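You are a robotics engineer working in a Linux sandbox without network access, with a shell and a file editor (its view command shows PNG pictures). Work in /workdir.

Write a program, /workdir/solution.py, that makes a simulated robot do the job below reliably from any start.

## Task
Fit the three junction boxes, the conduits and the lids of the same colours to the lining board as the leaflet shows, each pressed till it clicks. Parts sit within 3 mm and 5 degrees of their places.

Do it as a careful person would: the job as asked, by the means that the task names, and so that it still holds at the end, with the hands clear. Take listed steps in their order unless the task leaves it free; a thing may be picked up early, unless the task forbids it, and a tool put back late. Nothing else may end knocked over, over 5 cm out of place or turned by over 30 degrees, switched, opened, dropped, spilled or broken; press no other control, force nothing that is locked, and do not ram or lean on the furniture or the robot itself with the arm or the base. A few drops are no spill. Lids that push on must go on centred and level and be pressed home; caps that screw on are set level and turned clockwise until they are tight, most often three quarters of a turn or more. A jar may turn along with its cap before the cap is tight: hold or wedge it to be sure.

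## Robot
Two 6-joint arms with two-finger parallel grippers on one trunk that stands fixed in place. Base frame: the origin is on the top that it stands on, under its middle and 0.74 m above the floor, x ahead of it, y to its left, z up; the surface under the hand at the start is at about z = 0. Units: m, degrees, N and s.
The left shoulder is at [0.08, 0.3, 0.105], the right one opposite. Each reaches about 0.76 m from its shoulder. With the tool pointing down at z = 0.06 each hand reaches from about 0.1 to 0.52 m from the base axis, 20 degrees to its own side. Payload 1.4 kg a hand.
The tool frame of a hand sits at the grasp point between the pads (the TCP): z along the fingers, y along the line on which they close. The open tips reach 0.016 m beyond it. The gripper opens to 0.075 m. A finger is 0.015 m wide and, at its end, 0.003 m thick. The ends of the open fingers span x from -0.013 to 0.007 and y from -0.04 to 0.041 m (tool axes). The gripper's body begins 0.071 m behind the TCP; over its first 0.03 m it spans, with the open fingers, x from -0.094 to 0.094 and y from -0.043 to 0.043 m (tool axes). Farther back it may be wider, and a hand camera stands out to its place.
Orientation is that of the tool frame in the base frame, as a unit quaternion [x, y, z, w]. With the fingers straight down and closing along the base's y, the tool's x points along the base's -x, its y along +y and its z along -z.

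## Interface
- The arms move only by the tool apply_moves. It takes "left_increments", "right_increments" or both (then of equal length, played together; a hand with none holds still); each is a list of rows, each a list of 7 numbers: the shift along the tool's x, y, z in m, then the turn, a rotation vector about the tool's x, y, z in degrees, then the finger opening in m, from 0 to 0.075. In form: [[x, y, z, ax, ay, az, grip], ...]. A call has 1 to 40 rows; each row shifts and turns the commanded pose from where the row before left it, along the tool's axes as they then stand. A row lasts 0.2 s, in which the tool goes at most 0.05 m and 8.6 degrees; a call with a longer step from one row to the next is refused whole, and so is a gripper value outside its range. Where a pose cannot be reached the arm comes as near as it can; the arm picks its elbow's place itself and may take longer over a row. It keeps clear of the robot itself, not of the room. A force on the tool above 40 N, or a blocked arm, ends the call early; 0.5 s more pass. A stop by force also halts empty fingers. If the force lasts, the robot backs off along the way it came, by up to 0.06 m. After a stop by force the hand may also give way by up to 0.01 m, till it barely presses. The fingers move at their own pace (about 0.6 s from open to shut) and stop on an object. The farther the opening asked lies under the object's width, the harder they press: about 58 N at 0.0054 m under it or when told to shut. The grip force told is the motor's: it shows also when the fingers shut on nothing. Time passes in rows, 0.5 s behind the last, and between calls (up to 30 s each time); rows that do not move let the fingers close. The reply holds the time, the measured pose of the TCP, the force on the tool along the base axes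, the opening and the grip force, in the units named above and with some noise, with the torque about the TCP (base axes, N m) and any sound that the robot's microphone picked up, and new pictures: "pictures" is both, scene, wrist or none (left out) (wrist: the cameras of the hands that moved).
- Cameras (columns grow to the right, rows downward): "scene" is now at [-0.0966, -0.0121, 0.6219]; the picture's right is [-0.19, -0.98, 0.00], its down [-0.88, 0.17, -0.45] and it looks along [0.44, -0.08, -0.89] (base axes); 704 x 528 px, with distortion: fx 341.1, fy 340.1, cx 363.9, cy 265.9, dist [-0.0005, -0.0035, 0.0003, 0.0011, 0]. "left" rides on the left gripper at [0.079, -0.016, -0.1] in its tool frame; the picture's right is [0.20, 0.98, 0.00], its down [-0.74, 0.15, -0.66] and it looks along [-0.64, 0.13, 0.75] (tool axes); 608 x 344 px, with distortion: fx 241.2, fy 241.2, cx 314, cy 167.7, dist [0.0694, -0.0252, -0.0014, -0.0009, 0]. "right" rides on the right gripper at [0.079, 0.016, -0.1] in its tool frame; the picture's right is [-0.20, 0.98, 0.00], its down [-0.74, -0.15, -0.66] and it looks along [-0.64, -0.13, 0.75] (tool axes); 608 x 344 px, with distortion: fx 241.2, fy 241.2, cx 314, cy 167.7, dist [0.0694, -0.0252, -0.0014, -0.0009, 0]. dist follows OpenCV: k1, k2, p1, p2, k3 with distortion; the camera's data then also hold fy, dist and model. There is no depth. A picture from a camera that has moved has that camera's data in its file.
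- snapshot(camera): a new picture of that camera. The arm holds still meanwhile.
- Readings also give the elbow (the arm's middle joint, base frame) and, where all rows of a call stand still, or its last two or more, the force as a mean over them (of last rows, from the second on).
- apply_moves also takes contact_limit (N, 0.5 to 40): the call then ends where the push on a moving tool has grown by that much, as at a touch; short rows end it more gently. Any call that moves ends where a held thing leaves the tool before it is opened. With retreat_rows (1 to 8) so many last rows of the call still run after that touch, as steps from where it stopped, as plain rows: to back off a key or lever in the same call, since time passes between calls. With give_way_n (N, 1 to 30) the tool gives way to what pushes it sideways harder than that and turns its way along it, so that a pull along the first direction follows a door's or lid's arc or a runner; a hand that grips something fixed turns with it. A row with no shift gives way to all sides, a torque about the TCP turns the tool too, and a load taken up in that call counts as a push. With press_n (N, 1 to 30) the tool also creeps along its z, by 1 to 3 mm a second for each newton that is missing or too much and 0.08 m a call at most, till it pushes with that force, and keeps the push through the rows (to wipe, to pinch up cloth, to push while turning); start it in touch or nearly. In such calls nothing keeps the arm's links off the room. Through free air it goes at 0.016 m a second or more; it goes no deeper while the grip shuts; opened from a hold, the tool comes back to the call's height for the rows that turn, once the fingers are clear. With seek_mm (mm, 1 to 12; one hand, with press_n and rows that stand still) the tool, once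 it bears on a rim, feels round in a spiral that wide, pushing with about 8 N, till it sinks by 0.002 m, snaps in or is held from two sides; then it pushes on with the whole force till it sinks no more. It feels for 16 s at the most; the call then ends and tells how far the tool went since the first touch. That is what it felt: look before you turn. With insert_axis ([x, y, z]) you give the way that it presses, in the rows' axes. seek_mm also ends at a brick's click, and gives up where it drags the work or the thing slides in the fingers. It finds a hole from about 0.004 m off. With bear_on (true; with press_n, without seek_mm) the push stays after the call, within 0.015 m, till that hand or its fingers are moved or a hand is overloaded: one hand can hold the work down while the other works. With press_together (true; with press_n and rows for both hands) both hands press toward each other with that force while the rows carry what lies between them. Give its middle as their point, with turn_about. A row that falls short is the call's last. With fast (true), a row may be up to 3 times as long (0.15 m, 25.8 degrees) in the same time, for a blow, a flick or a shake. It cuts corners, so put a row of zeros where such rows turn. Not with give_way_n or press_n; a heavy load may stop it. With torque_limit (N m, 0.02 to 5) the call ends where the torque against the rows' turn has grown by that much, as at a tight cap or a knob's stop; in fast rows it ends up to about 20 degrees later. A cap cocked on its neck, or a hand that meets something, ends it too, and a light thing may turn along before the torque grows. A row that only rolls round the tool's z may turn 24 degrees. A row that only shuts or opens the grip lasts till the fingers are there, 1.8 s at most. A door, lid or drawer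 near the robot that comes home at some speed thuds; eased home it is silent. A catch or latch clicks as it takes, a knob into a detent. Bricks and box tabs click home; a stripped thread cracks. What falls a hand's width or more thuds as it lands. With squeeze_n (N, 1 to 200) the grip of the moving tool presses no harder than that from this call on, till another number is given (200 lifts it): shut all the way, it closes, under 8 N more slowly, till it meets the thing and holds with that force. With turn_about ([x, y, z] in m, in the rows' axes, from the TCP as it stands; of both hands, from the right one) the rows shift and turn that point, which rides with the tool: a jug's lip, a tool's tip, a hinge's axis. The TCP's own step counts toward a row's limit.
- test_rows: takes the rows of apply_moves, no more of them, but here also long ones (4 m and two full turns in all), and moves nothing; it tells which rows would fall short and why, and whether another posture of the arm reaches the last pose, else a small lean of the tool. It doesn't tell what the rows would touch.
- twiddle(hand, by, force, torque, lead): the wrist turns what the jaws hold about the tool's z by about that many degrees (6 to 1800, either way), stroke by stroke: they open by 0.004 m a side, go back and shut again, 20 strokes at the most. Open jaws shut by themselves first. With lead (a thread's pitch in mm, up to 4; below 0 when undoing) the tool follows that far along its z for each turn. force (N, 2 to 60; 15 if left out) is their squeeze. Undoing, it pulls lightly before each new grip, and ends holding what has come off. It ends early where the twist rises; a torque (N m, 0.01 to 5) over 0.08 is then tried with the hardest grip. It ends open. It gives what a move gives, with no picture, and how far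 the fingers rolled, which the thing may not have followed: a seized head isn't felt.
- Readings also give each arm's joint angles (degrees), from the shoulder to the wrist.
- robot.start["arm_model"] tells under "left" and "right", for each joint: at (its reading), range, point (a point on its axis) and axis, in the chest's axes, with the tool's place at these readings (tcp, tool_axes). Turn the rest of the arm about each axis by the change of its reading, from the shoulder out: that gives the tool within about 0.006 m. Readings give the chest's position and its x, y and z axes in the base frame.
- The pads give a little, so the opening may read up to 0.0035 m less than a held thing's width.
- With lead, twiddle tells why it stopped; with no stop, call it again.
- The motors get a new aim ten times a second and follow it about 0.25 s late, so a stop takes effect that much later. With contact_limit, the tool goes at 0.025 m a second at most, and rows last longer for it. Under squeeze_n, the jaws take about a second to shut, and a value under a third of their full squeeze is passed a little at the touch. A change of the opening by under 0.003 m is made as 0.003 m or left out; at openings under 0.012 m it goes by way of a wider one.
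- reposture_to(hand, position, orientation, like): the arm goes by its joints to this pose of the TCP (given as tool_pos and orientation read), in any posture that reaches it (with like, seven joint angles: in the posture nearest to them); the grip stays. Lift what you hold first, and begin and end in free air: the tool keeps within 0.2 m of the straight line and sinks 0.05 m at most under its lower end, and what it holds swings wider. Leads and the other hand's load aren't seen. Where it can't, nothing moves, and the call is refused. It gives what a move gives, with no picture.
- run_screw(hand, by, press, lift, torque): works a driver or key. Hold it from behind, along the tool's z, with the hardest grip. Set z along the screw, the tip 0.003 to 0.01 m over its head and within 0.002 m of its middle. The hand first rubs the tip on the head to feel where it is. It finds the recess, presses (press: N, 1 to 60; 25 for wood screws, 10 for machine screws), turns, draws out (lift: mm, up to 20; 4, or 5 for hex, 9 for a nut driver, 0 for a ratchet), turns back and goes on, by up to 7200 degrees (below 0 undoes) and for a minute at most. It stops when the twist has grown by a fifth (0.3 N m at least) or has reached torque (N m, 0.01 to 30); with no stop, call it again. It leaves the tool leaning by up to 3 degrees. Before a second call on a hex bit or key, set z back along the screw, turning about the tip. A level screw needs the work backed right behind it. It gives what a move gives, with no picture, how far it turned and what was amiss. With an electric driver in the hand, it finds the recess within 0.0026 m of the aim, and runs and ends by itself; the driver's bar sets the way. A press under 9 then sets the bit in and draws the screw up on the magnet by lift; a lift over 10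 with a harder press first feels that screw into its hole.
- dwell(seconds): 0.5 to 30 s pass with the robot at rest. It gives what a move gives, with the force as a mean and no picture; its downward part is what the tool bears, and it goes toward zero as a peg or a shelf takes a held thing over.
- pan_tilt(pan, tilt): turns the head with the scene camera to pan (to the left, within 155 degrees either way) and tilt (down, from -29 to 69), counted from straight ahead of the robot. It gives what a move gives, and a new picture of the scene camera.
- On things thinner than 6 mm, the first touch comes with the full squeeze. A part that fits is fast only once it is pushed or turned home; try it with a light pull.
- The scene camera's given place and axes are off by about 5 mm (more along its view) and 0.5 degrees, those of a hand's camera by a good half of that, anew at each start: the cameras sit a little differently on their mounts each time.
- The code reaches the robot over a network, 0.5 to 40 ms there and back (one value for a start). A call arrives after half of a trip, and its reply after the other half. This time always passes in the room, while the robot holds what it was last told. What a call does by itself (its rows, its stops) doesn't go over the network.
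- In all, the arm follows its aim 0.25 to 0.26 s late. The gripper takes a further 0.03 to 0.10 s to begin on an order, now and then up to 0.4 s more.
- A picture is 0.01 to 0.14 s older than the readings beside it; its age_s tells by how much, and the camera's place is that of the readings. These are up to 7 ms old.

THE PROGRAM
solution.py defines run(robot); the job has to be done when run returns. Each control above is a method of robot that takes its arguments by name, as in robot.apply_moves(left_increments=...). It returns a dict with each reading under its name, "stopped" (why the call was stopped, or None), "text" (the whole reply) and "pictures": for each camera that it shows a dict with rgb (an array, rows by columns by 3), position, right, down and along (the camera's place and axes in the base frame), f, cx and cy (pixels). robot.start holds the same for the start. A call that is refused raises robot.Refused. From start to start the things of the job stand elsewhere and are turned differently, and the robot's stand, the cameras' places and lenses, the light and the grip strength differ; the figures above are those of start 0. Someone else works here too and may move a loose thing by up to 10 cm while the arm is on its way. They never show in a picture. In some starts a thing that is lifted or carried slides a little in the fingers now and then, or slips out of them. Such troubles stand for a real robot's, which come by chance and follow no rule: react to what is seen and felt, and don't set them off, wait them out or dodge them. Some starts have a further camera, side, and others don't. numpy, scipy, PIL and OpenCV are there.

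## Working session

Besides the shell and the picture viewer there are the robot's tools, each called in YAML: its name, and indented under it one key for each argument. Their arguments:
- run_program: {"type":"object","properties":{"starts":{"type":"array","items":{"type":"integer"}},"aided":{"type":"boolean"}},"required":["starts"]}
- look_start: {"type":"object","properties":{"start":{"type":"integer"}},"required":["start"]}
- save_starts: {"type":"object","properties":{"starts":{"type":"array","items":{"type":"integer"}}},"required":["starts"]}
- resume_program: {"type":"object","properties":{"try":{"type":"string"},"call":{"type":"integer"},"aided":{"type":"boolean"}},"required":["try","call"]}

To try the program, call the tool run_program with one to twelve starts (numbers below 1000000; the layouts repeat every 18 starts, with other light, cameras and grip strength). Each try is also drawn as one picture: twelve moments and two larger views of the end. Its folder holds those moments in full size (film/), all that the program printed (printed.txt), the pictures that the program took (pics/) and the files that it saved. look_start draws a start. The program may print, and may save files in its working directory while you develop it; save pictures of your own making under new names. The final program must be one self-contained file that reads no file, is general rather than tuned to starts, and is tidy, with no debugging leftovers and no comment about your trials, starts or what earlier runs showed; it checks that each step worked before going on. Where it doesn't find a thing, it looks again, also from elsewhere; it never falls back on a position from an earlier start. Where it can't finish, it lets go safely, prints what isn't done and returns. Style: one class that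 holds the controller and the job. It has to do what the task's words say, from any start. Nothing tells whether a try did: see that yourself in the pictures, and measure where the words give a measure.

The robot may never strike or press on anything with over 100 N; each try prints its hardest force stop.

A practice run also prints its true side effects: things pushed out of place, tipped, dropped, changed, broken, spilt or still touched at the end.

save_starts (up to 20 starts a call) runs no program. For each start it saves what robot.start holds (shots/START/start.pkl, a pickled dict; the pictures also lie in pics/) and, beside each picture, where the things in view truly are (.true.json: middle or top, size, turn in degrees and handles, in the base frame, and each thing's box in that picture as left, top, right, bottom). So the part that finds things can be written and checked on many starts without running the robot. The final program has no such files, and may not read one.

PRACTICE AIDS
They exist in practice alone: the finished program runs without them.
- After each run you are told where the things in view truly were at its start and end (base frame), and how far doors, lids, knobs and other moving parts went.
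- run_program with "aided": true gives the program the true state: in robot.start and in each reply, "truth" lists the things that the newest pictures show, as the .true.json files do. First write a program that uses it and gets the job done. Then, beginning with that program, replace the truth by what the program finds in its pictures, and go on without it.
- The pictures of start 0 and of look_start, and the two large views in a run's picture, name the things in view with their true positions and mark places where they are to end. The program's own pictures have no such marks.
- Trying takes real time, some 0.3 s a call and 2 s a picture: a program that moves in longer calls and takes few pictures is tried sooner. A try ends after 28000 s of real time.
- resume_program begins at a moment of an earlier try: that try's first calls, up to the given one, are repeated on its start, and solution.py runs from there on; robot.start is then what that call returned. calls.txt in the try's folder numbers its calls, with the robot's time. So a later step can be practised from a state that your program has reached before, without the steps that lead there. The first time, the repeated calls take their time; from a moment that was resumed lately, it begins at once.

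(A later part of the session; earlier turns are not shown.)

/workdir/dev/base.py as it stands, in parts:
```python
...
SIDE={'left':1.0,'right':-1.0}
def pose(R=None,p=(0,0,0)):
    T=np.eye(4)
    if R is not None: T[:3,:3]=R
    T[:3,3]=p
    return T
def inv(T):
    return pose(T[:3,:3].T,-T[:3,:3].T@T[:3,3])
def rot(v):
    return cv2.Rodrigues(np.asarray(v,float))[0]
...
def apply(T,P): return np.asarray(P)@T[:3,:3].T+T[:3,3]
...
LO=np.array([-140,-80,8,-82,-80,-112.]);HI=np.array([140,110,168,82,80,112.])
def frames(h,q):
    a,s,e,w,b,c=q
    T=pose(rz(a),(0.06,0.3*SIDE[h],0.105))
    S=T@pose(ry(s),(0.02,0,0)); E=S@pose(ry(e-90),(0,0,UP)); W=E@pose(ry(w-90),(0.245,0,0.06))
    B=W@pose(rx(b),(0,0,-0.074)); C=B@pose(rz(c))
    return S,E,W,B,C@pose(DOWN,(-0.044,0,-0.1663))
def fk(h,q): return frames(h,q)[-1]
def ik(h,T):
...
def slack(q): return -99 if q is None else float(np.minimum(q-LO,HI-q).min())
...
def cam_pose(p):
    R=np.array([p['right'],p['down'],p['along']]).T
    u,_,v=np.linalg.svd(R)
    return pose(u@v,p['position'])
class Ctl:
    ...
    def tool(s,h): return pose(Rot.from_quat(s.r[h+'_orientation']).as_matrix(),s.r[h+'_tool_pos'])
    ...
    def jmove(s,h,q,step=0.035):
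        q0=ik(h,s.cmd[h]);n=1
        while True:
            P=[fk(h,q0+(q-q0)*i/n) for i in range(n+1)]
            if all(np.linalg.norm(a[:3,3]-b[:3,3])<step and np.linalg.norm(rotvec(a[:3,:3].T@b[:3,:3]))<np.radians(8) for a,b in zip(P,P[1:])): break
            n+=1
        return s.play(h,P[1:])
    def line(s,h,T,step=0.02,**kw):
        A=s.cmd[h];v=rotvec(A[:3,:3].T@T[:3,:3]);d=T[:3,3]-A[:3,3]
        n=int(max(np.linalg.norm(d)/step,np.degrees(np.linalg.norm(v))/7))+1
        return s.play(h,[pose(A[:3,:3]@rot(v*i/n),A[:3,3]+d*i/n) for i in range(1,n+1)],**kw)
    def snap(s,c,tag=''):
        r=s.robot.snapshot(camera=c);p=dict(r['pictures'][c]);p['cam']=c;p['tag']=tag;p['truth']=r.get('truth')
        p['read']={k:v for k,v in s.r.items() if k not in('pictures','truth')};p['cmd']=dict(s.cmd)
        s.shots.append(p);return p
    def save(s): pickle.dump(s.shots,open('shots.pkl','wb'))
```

```bash
cd /workdir/dev && cat > e1.py <<'EOF'
CAM={h:pose(np.array([[0.2035*s,0.979,0],[-0.7385,0.153*s,-0.6565],[-0.643,0.134*s,0.7542]]).T,(0.079,-0.016*s,-0.1)) for h,s in SIDE.items()}
HAND=np.array([[0,y,0.016] for y in(-.04,.04)]+[[x,y,z] for x in(-.094,.094) for y in(-.05,.05) for z in(-.071,-.12)])
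def view(h,target,dist,az,el,zmin=0.10,px=(0,-0.25)):
    """camera at azimuth az / elevation el from the target"""
    d=np.array([np.cos(np.radians(el))*np.cos(np.radians(az)),np.cos(np.radians(el))*np.sin(np.radians(az)),np.sin(np.radians(el))])
    best=None
    ray=np.array([px[0],px[1],1.]);ray/=np.linalg.norm(ray)
    R0=Rot.align_vectors([-d],[ray])[0].as_matrix()
    for roll in range(0,360,5):
        C=pose(rot(-d*np.radians(roll))@R0,np.array(target)+d*dist);T=C@inv(CAM[h]);u,_,v=np.linalg.svd(T[:3,:3]);T[:3,:3]=u@v
        q=ik(h,T)
        if slack(q)<1: continue
        P=apply(T,HAND)
        if P[:,2].min()<zmin or P[:,0].max()>0.51 or min(np.hypot(P[:,0],P[:,1]))<0.07: continue
        if min(F[2,3] for F in frames(h,q)[1:4])<0.15: continue
        c=abs(q[5])*0.3+abs(q[4])
        if best is None or c<best[0]: best=(c,q)
    return None if best is None else best[1]
V=[]
for el,az in ((60,180),(80,-90),(45,-120),(55,-60)): V.append(('right',(0.35,-0.08,0.04),0.22,az,el))
for el,az in ((35,-90),(60,180),(85,180)): V.append(('right',(0.41,-0.09,0.04),0.17,az,el))
for el,az in ((35,-110),(85,180)): V.append(('right',(0.29,-0.09,0.04),0.17,az,el))
for el,az in ((70,-150),(85,-90)): V.append(('right',(0.35,0.04,0.04),0.30,az,el))
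for el,az in ((20,-70),(35,-20),(50,-90),(80,-90),(50,30)): V.append(('right',(0.163,-0.093,0.03),0.155,az,el,0.065))
for el,az in ((25,-110),(40,180),(80,180)): V.append(('right',(0.289,-0.23,0.02),0.15,az,el,0.05))
for y in (-0.06,0.04): 
    V.append(('right',(0.56,y,0.06),0.2,190,35));V.append(('right',(0.60,y,0.17),0.2,190,25))
for el,az in ((60,180),(80,90),(45,120),(55,60)): V.append(('left',(0.35,0.18,0.04),0.22,az,el))
for el,az in ((35,110),(85,180),(45,180)): V.append(('left',(0.29,0.15,0.04),0.17,az,el))
for el,az in ((40,-120),(85,180),(50,180)): V.append(('left',(0.41,0.22,0.05),0.17,az,el))
for el,az in ((70,150),(85,90)): V.append(('left',(0.35,0.04,0.04),0.30,az,el))
for y in (0.14,0.22): 
    V.append(('left',(0.56,y,0.06),0.2,170,35));V.append(('left',(0.60,y,0.17),0.2,170,25))
HOME={h:np.array([s*50,-10,95,55,0,0.]) for h,s in SIDE.items()}
def run(robot):
    c=Ctl(robot)
    for h in SIDE: c.jmove(h,HOME[h])
    robot.pan_tilt(pan=0,tilt=60);c.snap('scene')
    last='right'
    for i,v in enumerate(V):
        h=v[0];q=view(*v)
        if q is None: print(i,'none');continue
        if h!=last: c.jmove(last,HOME[last]);last=h
        q0=ik(h,c.cmd[h])
        def low(a,b): return min(apply(fk(h,a+(b-a)*t),HAND)[:,2].min() for t in np.linspace(0.1,0.9,9))
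        if low(q0,q)<0.1:
            up=np.array([0,-15,-12,0,0,0.])
            c.jmove(h,np.clip(q0+up,LO,HI));c.jmove(h,np.clip(q+up,LO,HI))
        c.jmove(h,q);p=c.snap(h,str(v))
        print(i,len(c.shots)-1,v,q.round(),(c.q(h)-q).round(1),((c.tool(h)-c.cmd[h])[:3,3]*1000).round(1))
    c.save()
if __name__=='__main__':
    for i,v in enumerate(V):
        q=view(*v);print(i,v,None if q is None else q.round())
    print(fk('left',HOME['left']))
EOF
cat base.py e1.py > ../solution.py; python3 ../solution.py
```

```text
0 ('right', (0.35, -0.08, 0.04), 0.22, 180, 60) [ 36.  21.  76.  79.  -0. -28.]
1 ('right', (0.35, -0.08, 0.04), 0.22, -90, 80) [ 54.  21.  82.  80. -19.  76.]
2 ('right', (0.35, -0.08, 0.04), 0.22, -120, 45) [ 40.  -1. 106.  56.   1.  42.]
3 ('right', (0.35, -0.08, 0.04), 0.22, -60, 55) [35. 16. 84. 78.  8. 99.]
4 ('right', (0.41, -0.09, 0.04), 0.17, -90, 35) None
5 ('right', (0.41, -0.09, 0.04), 0.17, 180, 60) None
6 ('right', (0.41, -0.09, 0.04), 0.17, 180, 85) None
7 ('right', (0.29, -0.09, 0.04), 0.17, -110, 35) None
8 ('right', (0.29, -0.09, 0.04), 0.17, 180, 85) None
9 ('right', (0.35, 0.04, 0.04), 0.3, -150, 70) [ 33.  20.  69.  79.  25. -60.]
10 ('right', (0.35, 0.04, 0.04), 0.3, -90, 85) [ 28.  23.  68.  79.  31. -94.]
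11 ('right', (0.163, -0.093, 0.03), 0.155, -70, 20, 0.065) None
12 ('right', (0.163, -0.093, 0.03), 0.155, -20, 35, 0.065) None
13 ('right', (0.163, -0.093, 0.03), 0.155, -90, 50, 0.065) None
14 ('right', (0.163, -0.093, 0.03), 0.155, -90, 80, 0.065) None
15 ('right', (0.163, -0.093, 0.03), 0.155, 30, 50, 0.065) None
16 ('right', (0.289, -0.23, 0.02), 0.15, -110, 25, 0.05) None
17 ('right', (0.289, -0.23, 0.02), 0.15, 180, 40, 0.05) None
18 ('right', (0.289, -0.23, 0.02), 0.15, 180, 80, 0.05) None
19 ('right', (0.56, -0.06, 0.06), 0.2, 190, 35) None
20 ('right', (0.6, -0.06, 0.17), 0.2, 190, 25) None
21 ('right', (0.56, 0.04, 0.06), 0.2, 190, 35) None
22 ('right', (0.6, 0.04, 0.17), 0.2, 190, 25) None
23 ('left', (0.35, 0.18, 0.04), 0.22, 180, 60) [-23.  11.  90.  76.   1.  12.]
24 ('left', (0.35, 0.18, 0.04), 0.22, 90, 80) [-41.  13.  92.  80.  17. -74.]
25 ('left', (0.35, 0.18, 0.04), 0.22, 120, 45) [-21. -12. 116.  58.  -7. -60.]
26 ('left', (0.35, 0.18, 0.04), 0.22, 60, 55) [ -20.    9.   92.   81.   -8. -110.]
27 ('left', (0.29, 0.15, 0.04), 0.17, 110, 35) None
28 ('left', (0.29, 0.15, 0.04), 0.17, 180, 85) None
29 ('left', (0.29, 0.15, 0.04), 0.17, 180, 45) None
30 ('left', (0.41, 0.22, 0.05), 0.17, -120, 40) None
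31 ('left', (0.41, 0.22, 0.05), 0.17, 180, 85) None
32 ('left', (0.41, 0.22, 0.05), 0.17, 180, 50) None
33 ('left', (0.35, 0.04, 0.04), 0.3, 150, 70) [-20.   9.  84.  78. -28.  53.]
34 ('left', (0.35, 0.04, 0.04), 0.3, 90, 85) [-17.  14.  80.  81. -32.  86.]
35 ('left', (0.56, 0.14, 0.06), 0.2, 170, 35) None
36 ('left', (0.6, 0.14, 0.17), 0.2, 170, 25) None
37 ('left', (0.56, 0.22, 0.06), 0.2, 170, 35) None
38 ('left', (0.6, 0.22, 0.17), 0.2, 170, 25) None
[[-0.4924 -0.766   0.4132  0.2745]
 [-0.5868  0.6428  0.4924  0.5557]
 [-0.6428  0.     -0.766   0.2338]
 [ 0.      0.      0.      1.    ]]
```

```bash
cd /workdir/dev && python3 - <<'EOF'
s=open('e1.py').read()
s=s.replace('def view(h,target,dist,az,el,zmin=0.10,px=(0,-0.25)):','''def view(h,target,dist,az,el,zmin=0.10):
    for d in np.arange(dist-0.03,0.36,0.015):
        for px in ((0,-0.25),(0,-0.45),(0.6,-0.35),(-0.6,-0.35)):
            q=view1(h,target,d,az,el,zmin,px)
            if q is not None: return q
def view1(h,target,dist,az,el,zmin=0.10,px=(0,-0.25)):''')
s=s.replace("print(i,v,None if q is None else q.round())","print(i,v,None if q is None else (q.round(),np.linalg.norm((fk(v[0],q)@CAM[v[0]])[:3,3]-v[1]).round(3)))")
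open('e1.py','w').write(s)
EOF
cat base.py e1.py > ../solution.py; python3 ../solution.py | grep -c None
```

```text
0
```

run_program:
  starts: [16]
  aided: true

```text
start 16: the program ran to its end; ended at 193 s after 125 calls; force stops 0; side effects: none; picture: runs/004_start16/film.png
truly, at the start (base frame, m): junction box middle [0.478, -0.208, 0.027], turned 27.0 degrees; box lid middle [0.232, -0.336, 0.014], turned 0.0 degrees; junction box middle [0.599, -0.234, 0.027], turned -42.0 degrees; box lid middle [0.289, -0.23, 0.014], turned 150.0 degrees; junction box middle [0.163, -0.093, 0.027], turned -47.0 degrees; box lid middle [0.335, -0.337, 0.014], turned -12.0 degrees; long conduit middle [0.4, 0.542, 0.01], turned -51.0 degrees; medium conduit middle [0.283, 0.271, 0.012], turned -173.0 degrees; short conduit middle [0.46, 0.306, 0.01], turned 21.0 degrees; leaflet middle [0.627, 0.084, 0.133], turned -92.0 degrees; insulating tape middle [0.71, 0.55, 0.01], turned -90.0 degrees
truly, at the end (base frame, m): junction box middle [0.478, -0.208, 0.027], turned 27.0 degrees; box lid middle [0.232, -0.336, 0.014], turned 0.0 degrees; junction box middle [0.599, -0.234, 0.027], turned -42.0 degrees; box lid middle [0.289, -0.23, 0.014], turned 150.0 degrees; junction box middle [0.163, -0.093, 0.027], turned -47.0 degrees; box lid middle [0.335, -0.337, 0.014], turned -12.0 degrees; long conduit middle [0.4, 0.542, 0.01], turned -51.0 degrees; medium conduit middle [0.283, 0.271, 0.012], turned -173.0 degrees; short conduit middle [0.46, 0.306, 0.01], turned 21.0 degrees; leaflet middle [0.627, 0.084, 0.133], turned -92.0 degrees
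  15.  91.  80. -12.  38.] [ 0.2 -0.9 -0.2 -0.3 -0.4 -0.5] [ 2.1 -0.4  4.9]
   NOTE None {"left joints allow a turn about the tool's z of": [160.0, -80.0]}
29 30 ('left', (0.29, 0.15, 0.04), 0.17, 180, 45) [-35. -20. 124.  50.  12.  34.] [ 0.5  0.6 -0.5  0.6 -0.5  0.4] [ 0.2  0.8 -0.6]
   NOTE None {"left joints allow a turn about the tool's z of": [200.0, -40.0]}
30 31 ('left', (0.41, 0.22, 0.05), 0.17, -120, 40) [-23.  18.  86.  72.  33.  69.] [-0.2 -0.8  0.8 -0.9 -0.7 -0.7] [-1.3 -2.2  0.4]
   NOTE None {"left joints allow a turn about the tool's z of": [200.0, -40.0]}
   NOTE None {"left joints allow a turn about the tool's z of": [50.0, -180.0]}
   NOTE None {"left joints allow a turn about the tool's z of": [50.0, -190.0]}
31 32 ('left', (0.41, 0.22, 0.05), 0.17, 180, 85) [-34.  24.  87.  56.  38. -61.] [ 0.2 -0.9 -0.1 -0.3 -0.4 -0.2] [0.7 0.7 5.6]
   NOTE None {"left joints allow a turn about the tool's z of": [50.0, -180.0]}
   NOTE None {"left joints allow a turn about the tool's z of": [130.0, -110.0]}
   NOTE None {"left joints allow a turn about the tool's z of": [130.0, -110.0]}
32 33 ('left', (0.41, 0.22, 0.05), 0.17, 180, 50) [-10.   6. 100.  50.  -0.  11.] [-0.1 -0.8 -0.  -0.2 -0.2 -0.2] [ 0.4 -1.4  5.4]
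   NOTE None {"left joints allow a turn about the tool's z of": [170.0, -70.0]}
33 34 ('left', (0.35, 0.04, 0.04), 0.3, 150, 70) [-23.  16.  80.  79. -26.  44.] [ 0.  -0.4  0.1 -0.7  0.6 -0.2] [2.1 0.8 0.6]
   NOTE None {"left joints allow a turn about the tool's z of": [10.0, -230.0]}
34 35 ('left', (0.35, 0.04, 0.04), 0.3, 90, 85) [ -61.   14.   83.   79.   25. -100.] [ 0.2  0.6 -0.   0.3 -0.5  0.2] [-0.   0.8 -4.1]
   NOTE None {"left joints allow a turn about the tool's z of": [80.0, -160.0]}
35 36 ('left', (0.56, 0.14, 0.06), 0.2, 170, 35) [-32.  25.  74.  59.  -1. -35.] [-0.4 -0.8  1.   0.1  0.5 -0.6] [-4.5  1.8  0.8]
   NOTE None {"left joints allow a turn about the tool's z of": [70.0, -170.0]}
36 37 ('left', (0.6, 0.14, 0.17), 0.2, 170, 25) [-35.  26.  61.  67.  13. -48.] [ 0.3 -0.9  1.4 -1.1 -0.5  0.5] [-0.2  0.8  0.2]
   NOTE None {"left joints allow a turn about the tool's z of": [70.0, -170.0]}
37 38 ('left', (0.56, 0.22, 0.06), 0.2, 170, 35) [-21.  17.  85.  56.  -5. -45.] [-0.3  1.  -0.4  0.2  0.5 -0.4] [ 1.  -0.8 -4.5]
   NOTE None {"left joints allow a turn about the tool's z of": [60.0, -180.0]}
38 39 ('left', (0.6, 0.22, 0.17), 0.2, 170, 25) [-25.  15.  76.  61.   9. -57.] [ 0.4  0.5  0.7 -0.5 -0.6  0.2] [ 1.2  0.4 -7.1]
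```

```bash
cd /workdir/dev && cat > mont.py <<'EOF'
import pickle,sys,cv2,numpy as np
def mont(ims,cols,path,scale=1,labels=None):
    ims=[cv2.resize(i,None,fx=scale,fy=scale,interpolation=cv2.INTER_CUBIC if scale>1 else cv2.INTER_AREA) if scale!=1 else i.copy() for i in ims]
    H=max(i.shape[0] for i in ims);W=max(i.shape[1] for i in ims);rows=-(-len(ims)//cols)
    M=np.zeros((H*rows,W*cols,3),np.uint8)
    for k,i in enumerate(ims):
        i=np.ascontiguousarray(i)
        if labels is not None: cv2.putText(i,str(labels[k]),(4,i.shape[0]-6),0,0.55,(255,255,0),2)
        M[(k//cols)*H:(k//cols)*H+i.shape[0],(k%cols)*W:(k%cols)*W+i.shape[1]]=i
    cv2.imwrite(path,M[:,:,::-1])
if __name__=='__main__':
    S=pickle.load(open(sys.argv[1],'rb'));ids=eval(sys.argv[2])
    mont([S[i]['rgb'] for i in ids],int(sys.argv[3]),'/workdir/view/a.png',float(sys.argv[4]) if len(sys.argv)>4 else 1,list(ids))
EOF
grep -v NOTE ../runs/004_start16/printed.txt | cut -d')' -f3- | head -12; python3 mont.py ../runs/004_start16/shots.pkl 'range(1,19)' 3
```

```text
 [ 30.   9.  96.  59.  -1. -43.] [-0.2 -1.  -0.2 -0.6  0.1  0.4] [3.1 0.5 6.8]
 [53. 26. 76. 79. -8. 69.] [-0.  -1.3  0.4 -0.6  0.6  0.1] [-1.2  1.5  5.9]
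 [ 38.  -2. 109.  45.   7.  40.] [-0.2 -0.6 -0.8 -0.   0.6  0. ] [2.4 2.7 8.6]
 [35. 21. 78. 81. 18. 91.] [ 0.  -0.9  0.9 -0.8 -0.2 -0.3] [-0.5 -0.8  1.8]
 [17. 25. 79. 69. 38. 69.] [ 0.1 -0.7  0.3  1.  -0.6  0.6] [-5.  -2.   2.1]
 [ 26.  25.  75.  66.  -2. -30.] [-0.4 -1.   0.2 -0.7  0.6  0.3] [ 2.3 -0.4  6. ]
 [ 12.  26.  78.  74.  16. -72.] [ 0.3 -0.6 -0.2  0.3 -0.2  0.1] [-0.8  0.9  4.6]
 [ 33. -18. 126.  40.  22.  42.] [-0.4  0.7 -1.1  1.3 -0.3 -0.2] [ 1.2 -2.3  0.8]
 [ 22.  19.  86.  79.  13. -47.] [ 0.3 -0.9 -0.5 -0.5  0.4  0.2] [1.5 3.7 5.9]
 [ 34.  25.  68.  77.  24. -55.] [-0.1 -0.8  1.1 -0.1 -0.4  0.1] [-1.9 -3.3 -0. ]
 [ 66.  25.  69.  80. -25. 106.] [-0.1  0.6  0.1  0.1  0.7 -0.6] [-0.6 -0.5 -5.7]
 [ 25. -21. 135.  65.  43.  91.] [ 0.2 -0.8 -0.6  0.7  0.6  0.2] [-0.6  1.9  5.7]
```

View /workdir/view/a.png

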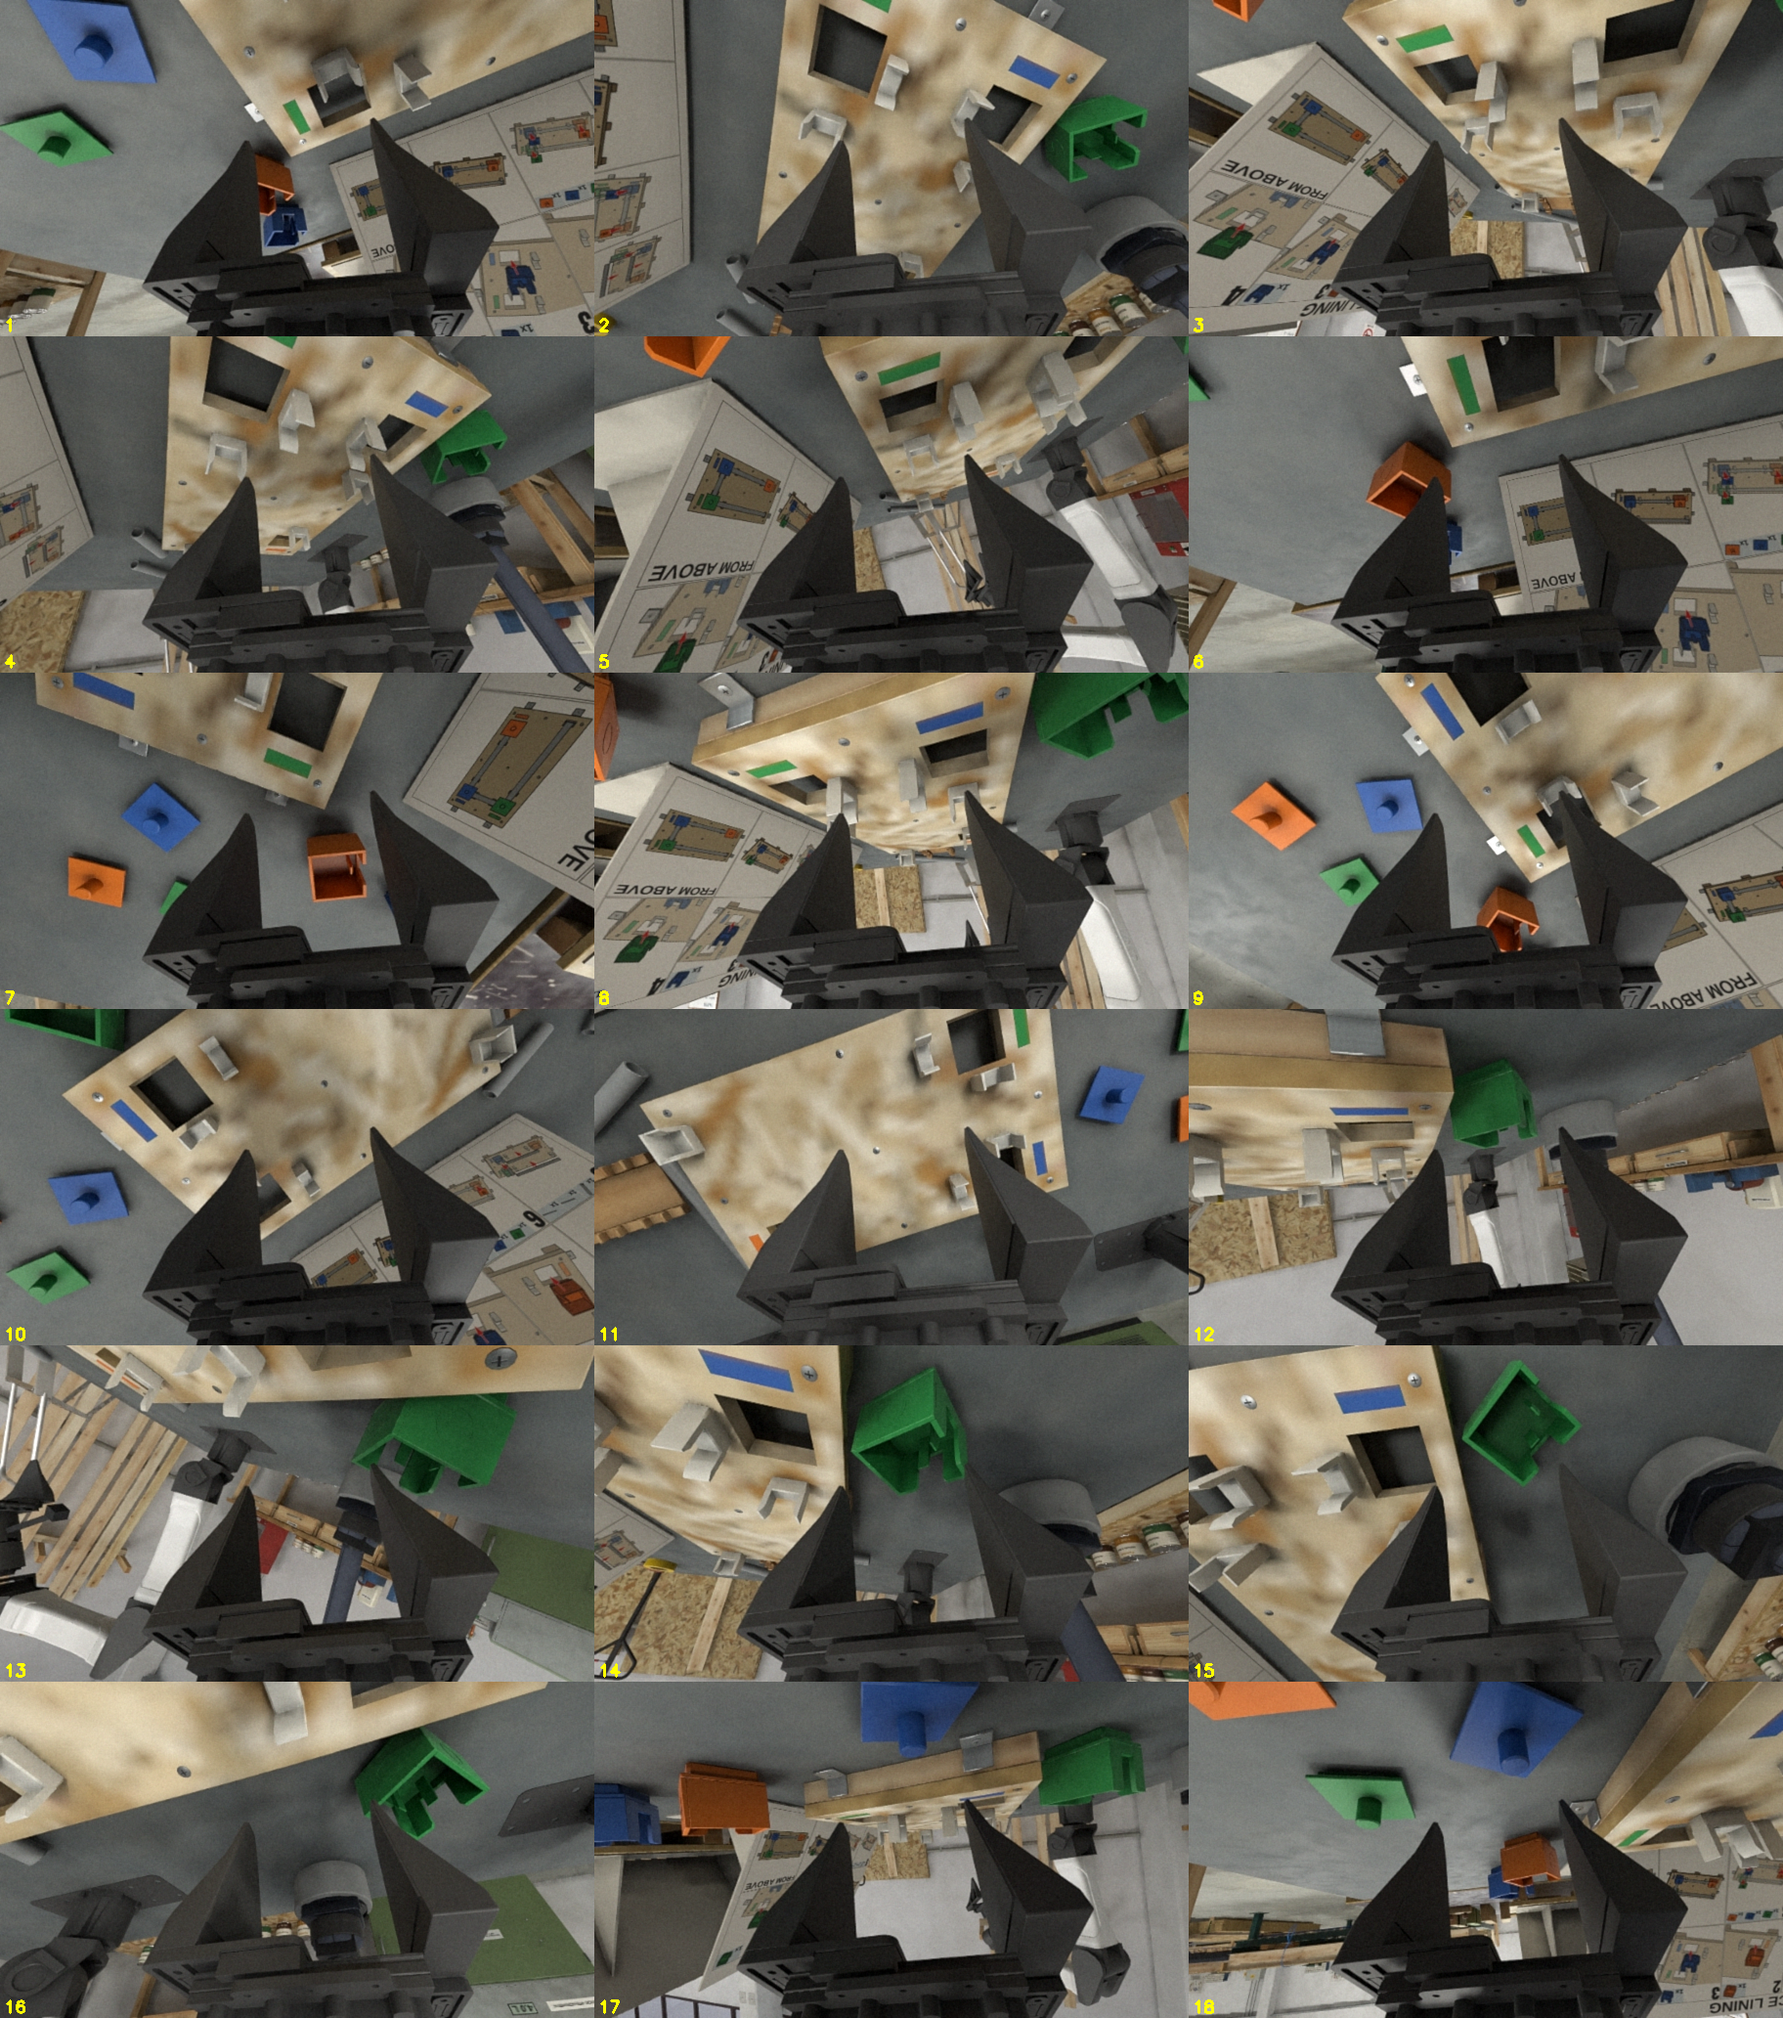

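```bash
cd /workdir/dev && python3 - <<'EOF'
from mont import *
S=pickle.load(open('../runs/004_start16/shots.pkl','rb'))
def cr(i,x,y,w=150,h=130,rot=True):
    im=S[i]['rgb'][max(0,y-h//2):max(0,y-h//2)+h,max(0,x-w//2):max(0,x-w//2)+w]
    im=(255*(im/255.)**0.7).astype(np.uint8)
    return im[::-1,::-1] if rot else im
mont([cr(17,135,120),cr(17,510,85),cr(14,325,85),cr(15,340,80),cr(12,310,95),cr(16,430,100),cr(18,183,115),cr(17,320,40),cr(2,525,140),cr(14,105,95),cr(15,140,140),cr(10,500,45)],4,'../view/a.png',3)
mont([S[i]['rgb'][::-1,::-1] for i in (20,21,22,23,36,38)],2,'../view/b.png',1.3)
EOF
```

```text
(no output)
```

View /workdir/view/a.png

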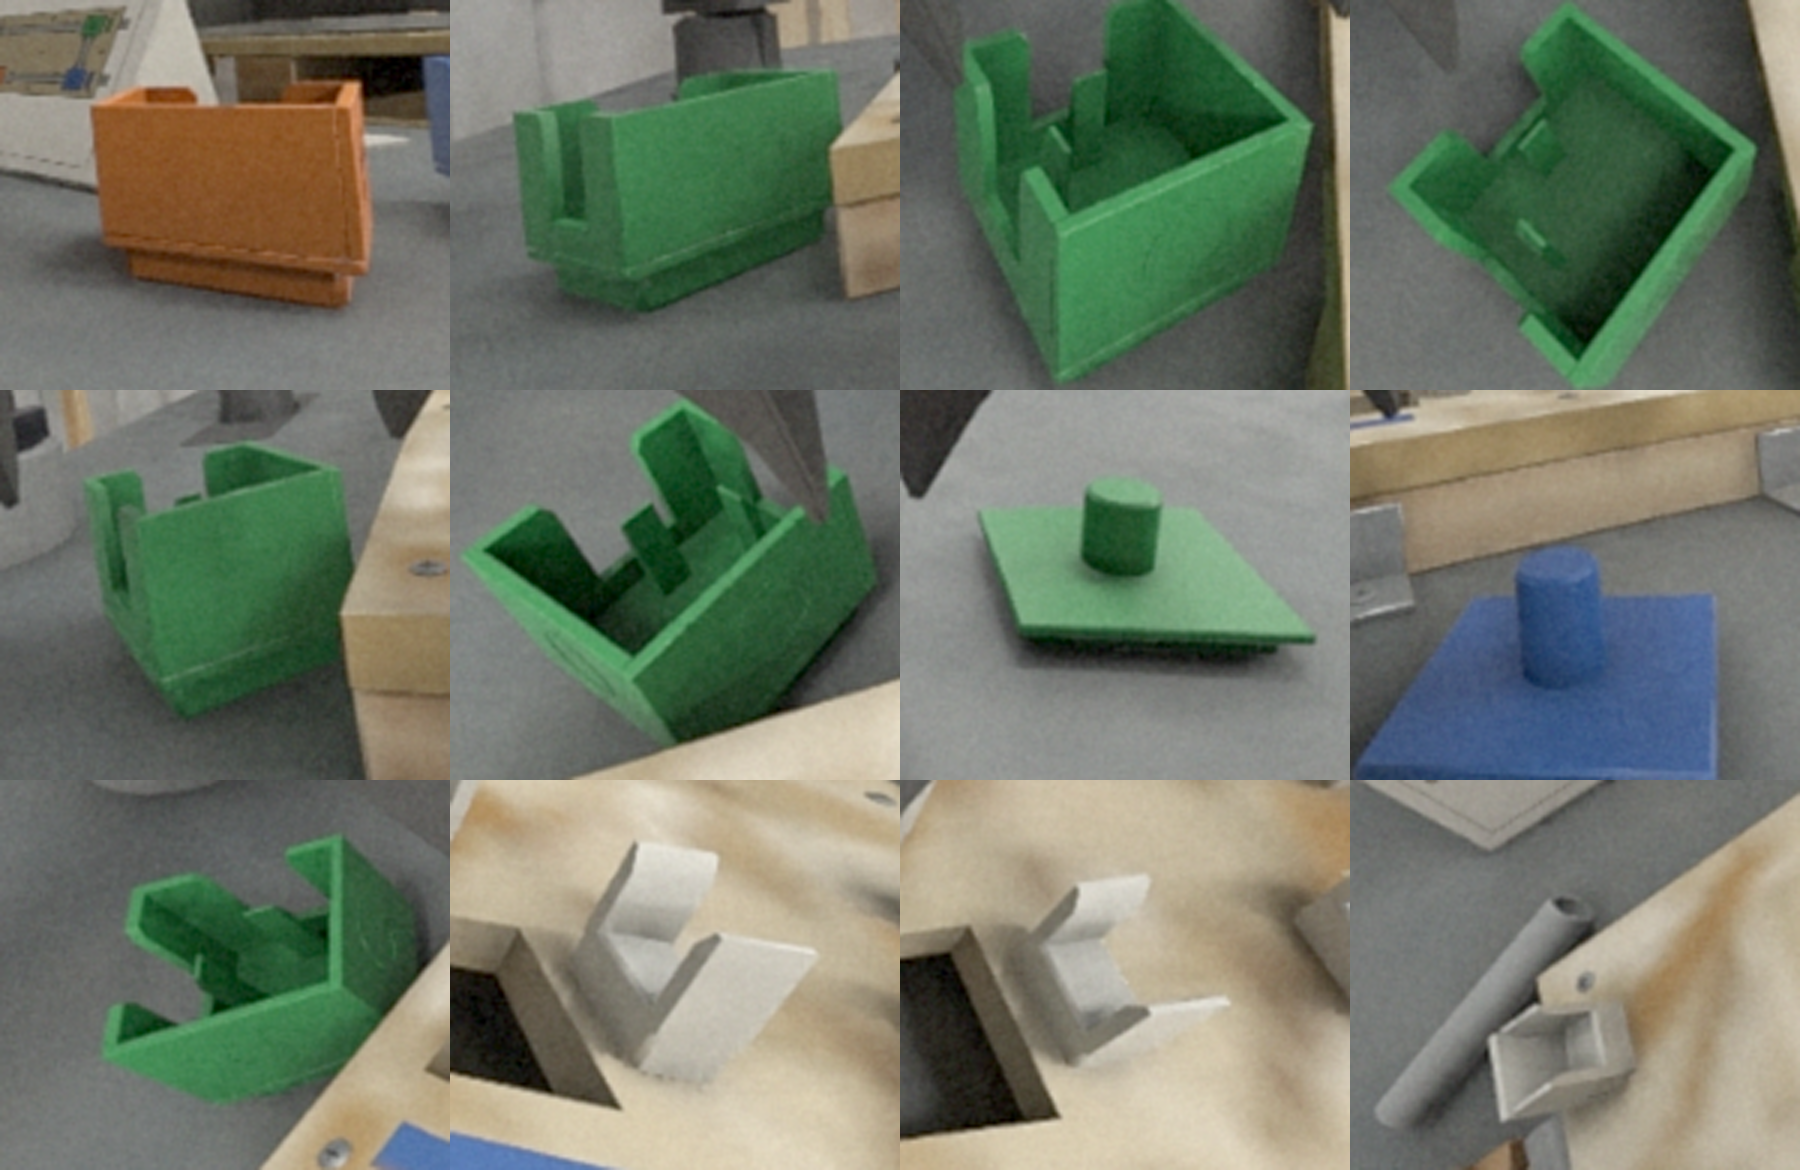

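View /workdir/view/b.png

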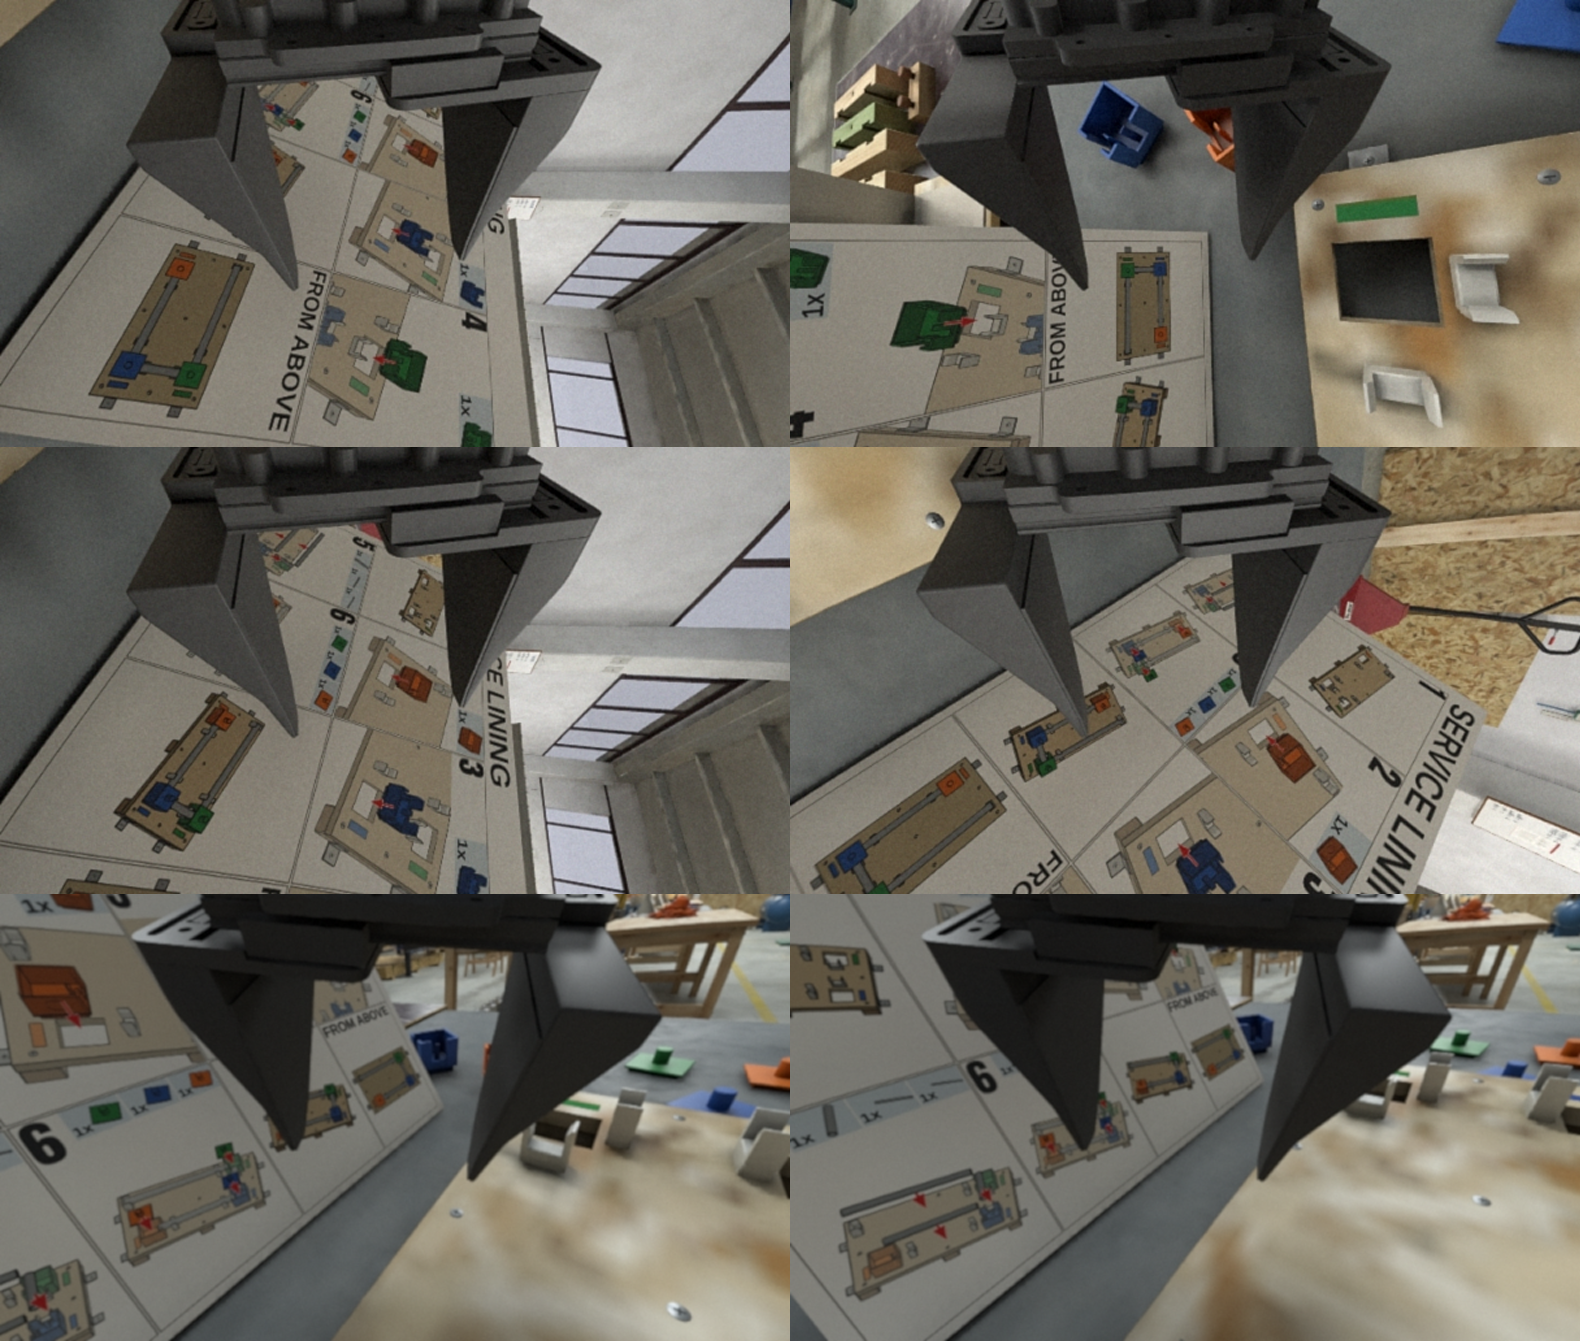

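```bash
cd /workdir/dev && cat >> base.py <<'EOF'
def project(p,P):
    """P in camera frame -> pixels"""
    k1,k2,p1,p2,k3=p['dist'];z=np.maximum(P[...,2],1e-3);x=P[...,0]/z;y=P[...,1]/z
    r=np.minimum(x*x+y*y,3.0);g=1+r*(k1+r*(k2+r*k3))
    return np.stack([p['f']*(x*g+2*p1*x*y+p2*(r+2*x*x))+p['cx'],p['fy']*(y*g+p1*(r+2*y*y)+2*p2*x*y)+p['cy']],-1)
def rays(p,uv):
    K=np.array([[p['f'],0,p['cx']],[0,p['fy'],p['cy']],[0,0,1.]])
    n=cv2.undistortPointsIter(np.asarray(uv,float).reshape(-1,1,2),K,np.asarray(p['dist'],float),None,None,(3,20,1e-6)).reshape(-1,2)
    return np.c_[n,np.ones(len(n))]
def on_plane(p,C,uv,z):
    d=rays(p,uv)@C[:3,:3].T
    return C[:3,3]+d*((z-C[2,3])/d[:,2])[:,None]
def topview(p,C,z,xr,yr,res):
    X,Y=np.meshgrid(np.arange(xr[1],xr[0],-res),np.arange(yr[1],yr[0],-res),indexing='ij')
    uv=project(p,apply(inv(C),np.stack([X,Y,np.full_like(X,z)],-1))).astype(np.float32)
    return cv2.remap(p['rgb'],uv[...,0],uv[...,1],cv2.INTER_CUBIC)
EOF
python3 - <<'EOF'
from base import *
import json
S=pickle.load(open('../runs/004_start16/shots.pkl','rb'))
p=S[0];im=topview(p,cam_pose(p),0.035,(0.2,0.5),(-0.25,0.3),0.0004)
for y in np.arange(-0.2,0.3,0.05): cv2.putText(im,'%d'%round(y*1000),(int((0.3-y)/0.0004),20),0,0.5,(255,255,0));cv2.line(im,(int((0.3-y)/0.0004),0),(int((0.3-y)/0.0004),30),(255,255,0))
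for x in np.arange(0.25,0.5,0.05): cv2.putText(im,'%d'%round(x*1000),(0,int((0.5-x)/0.0004)),0,0.5,(255,255,0));cv2.line(im,(0,int((0.5-x)/0.0004)),(30,int((0.5-x)/0.0004)),(255,255,0))
cv2.imwrite('../view/a.png',im[:,:,::-1])
print({(t['name'],tuple(t['size'])) for s in range(18) for t in json.load(open(f'../shots/{s}/pics/000_scene.true.json'))['things']})
EOF
```

```text
{('short conduit', (0.02, 0.104, 0.02)), ('long conduit', (0.292, 0.02, 0.02)), ('box lid', (0.056, 0.056, 0.028)), ('leaflet', (0.42, 0.193, 0.265)), ('insulating tape', (0.062, 0.062, 0.019)), ('medium conduit', (0.224, 0.02, 0.02)), ('junction box', (0.056, 0.056, 0.053))}
```

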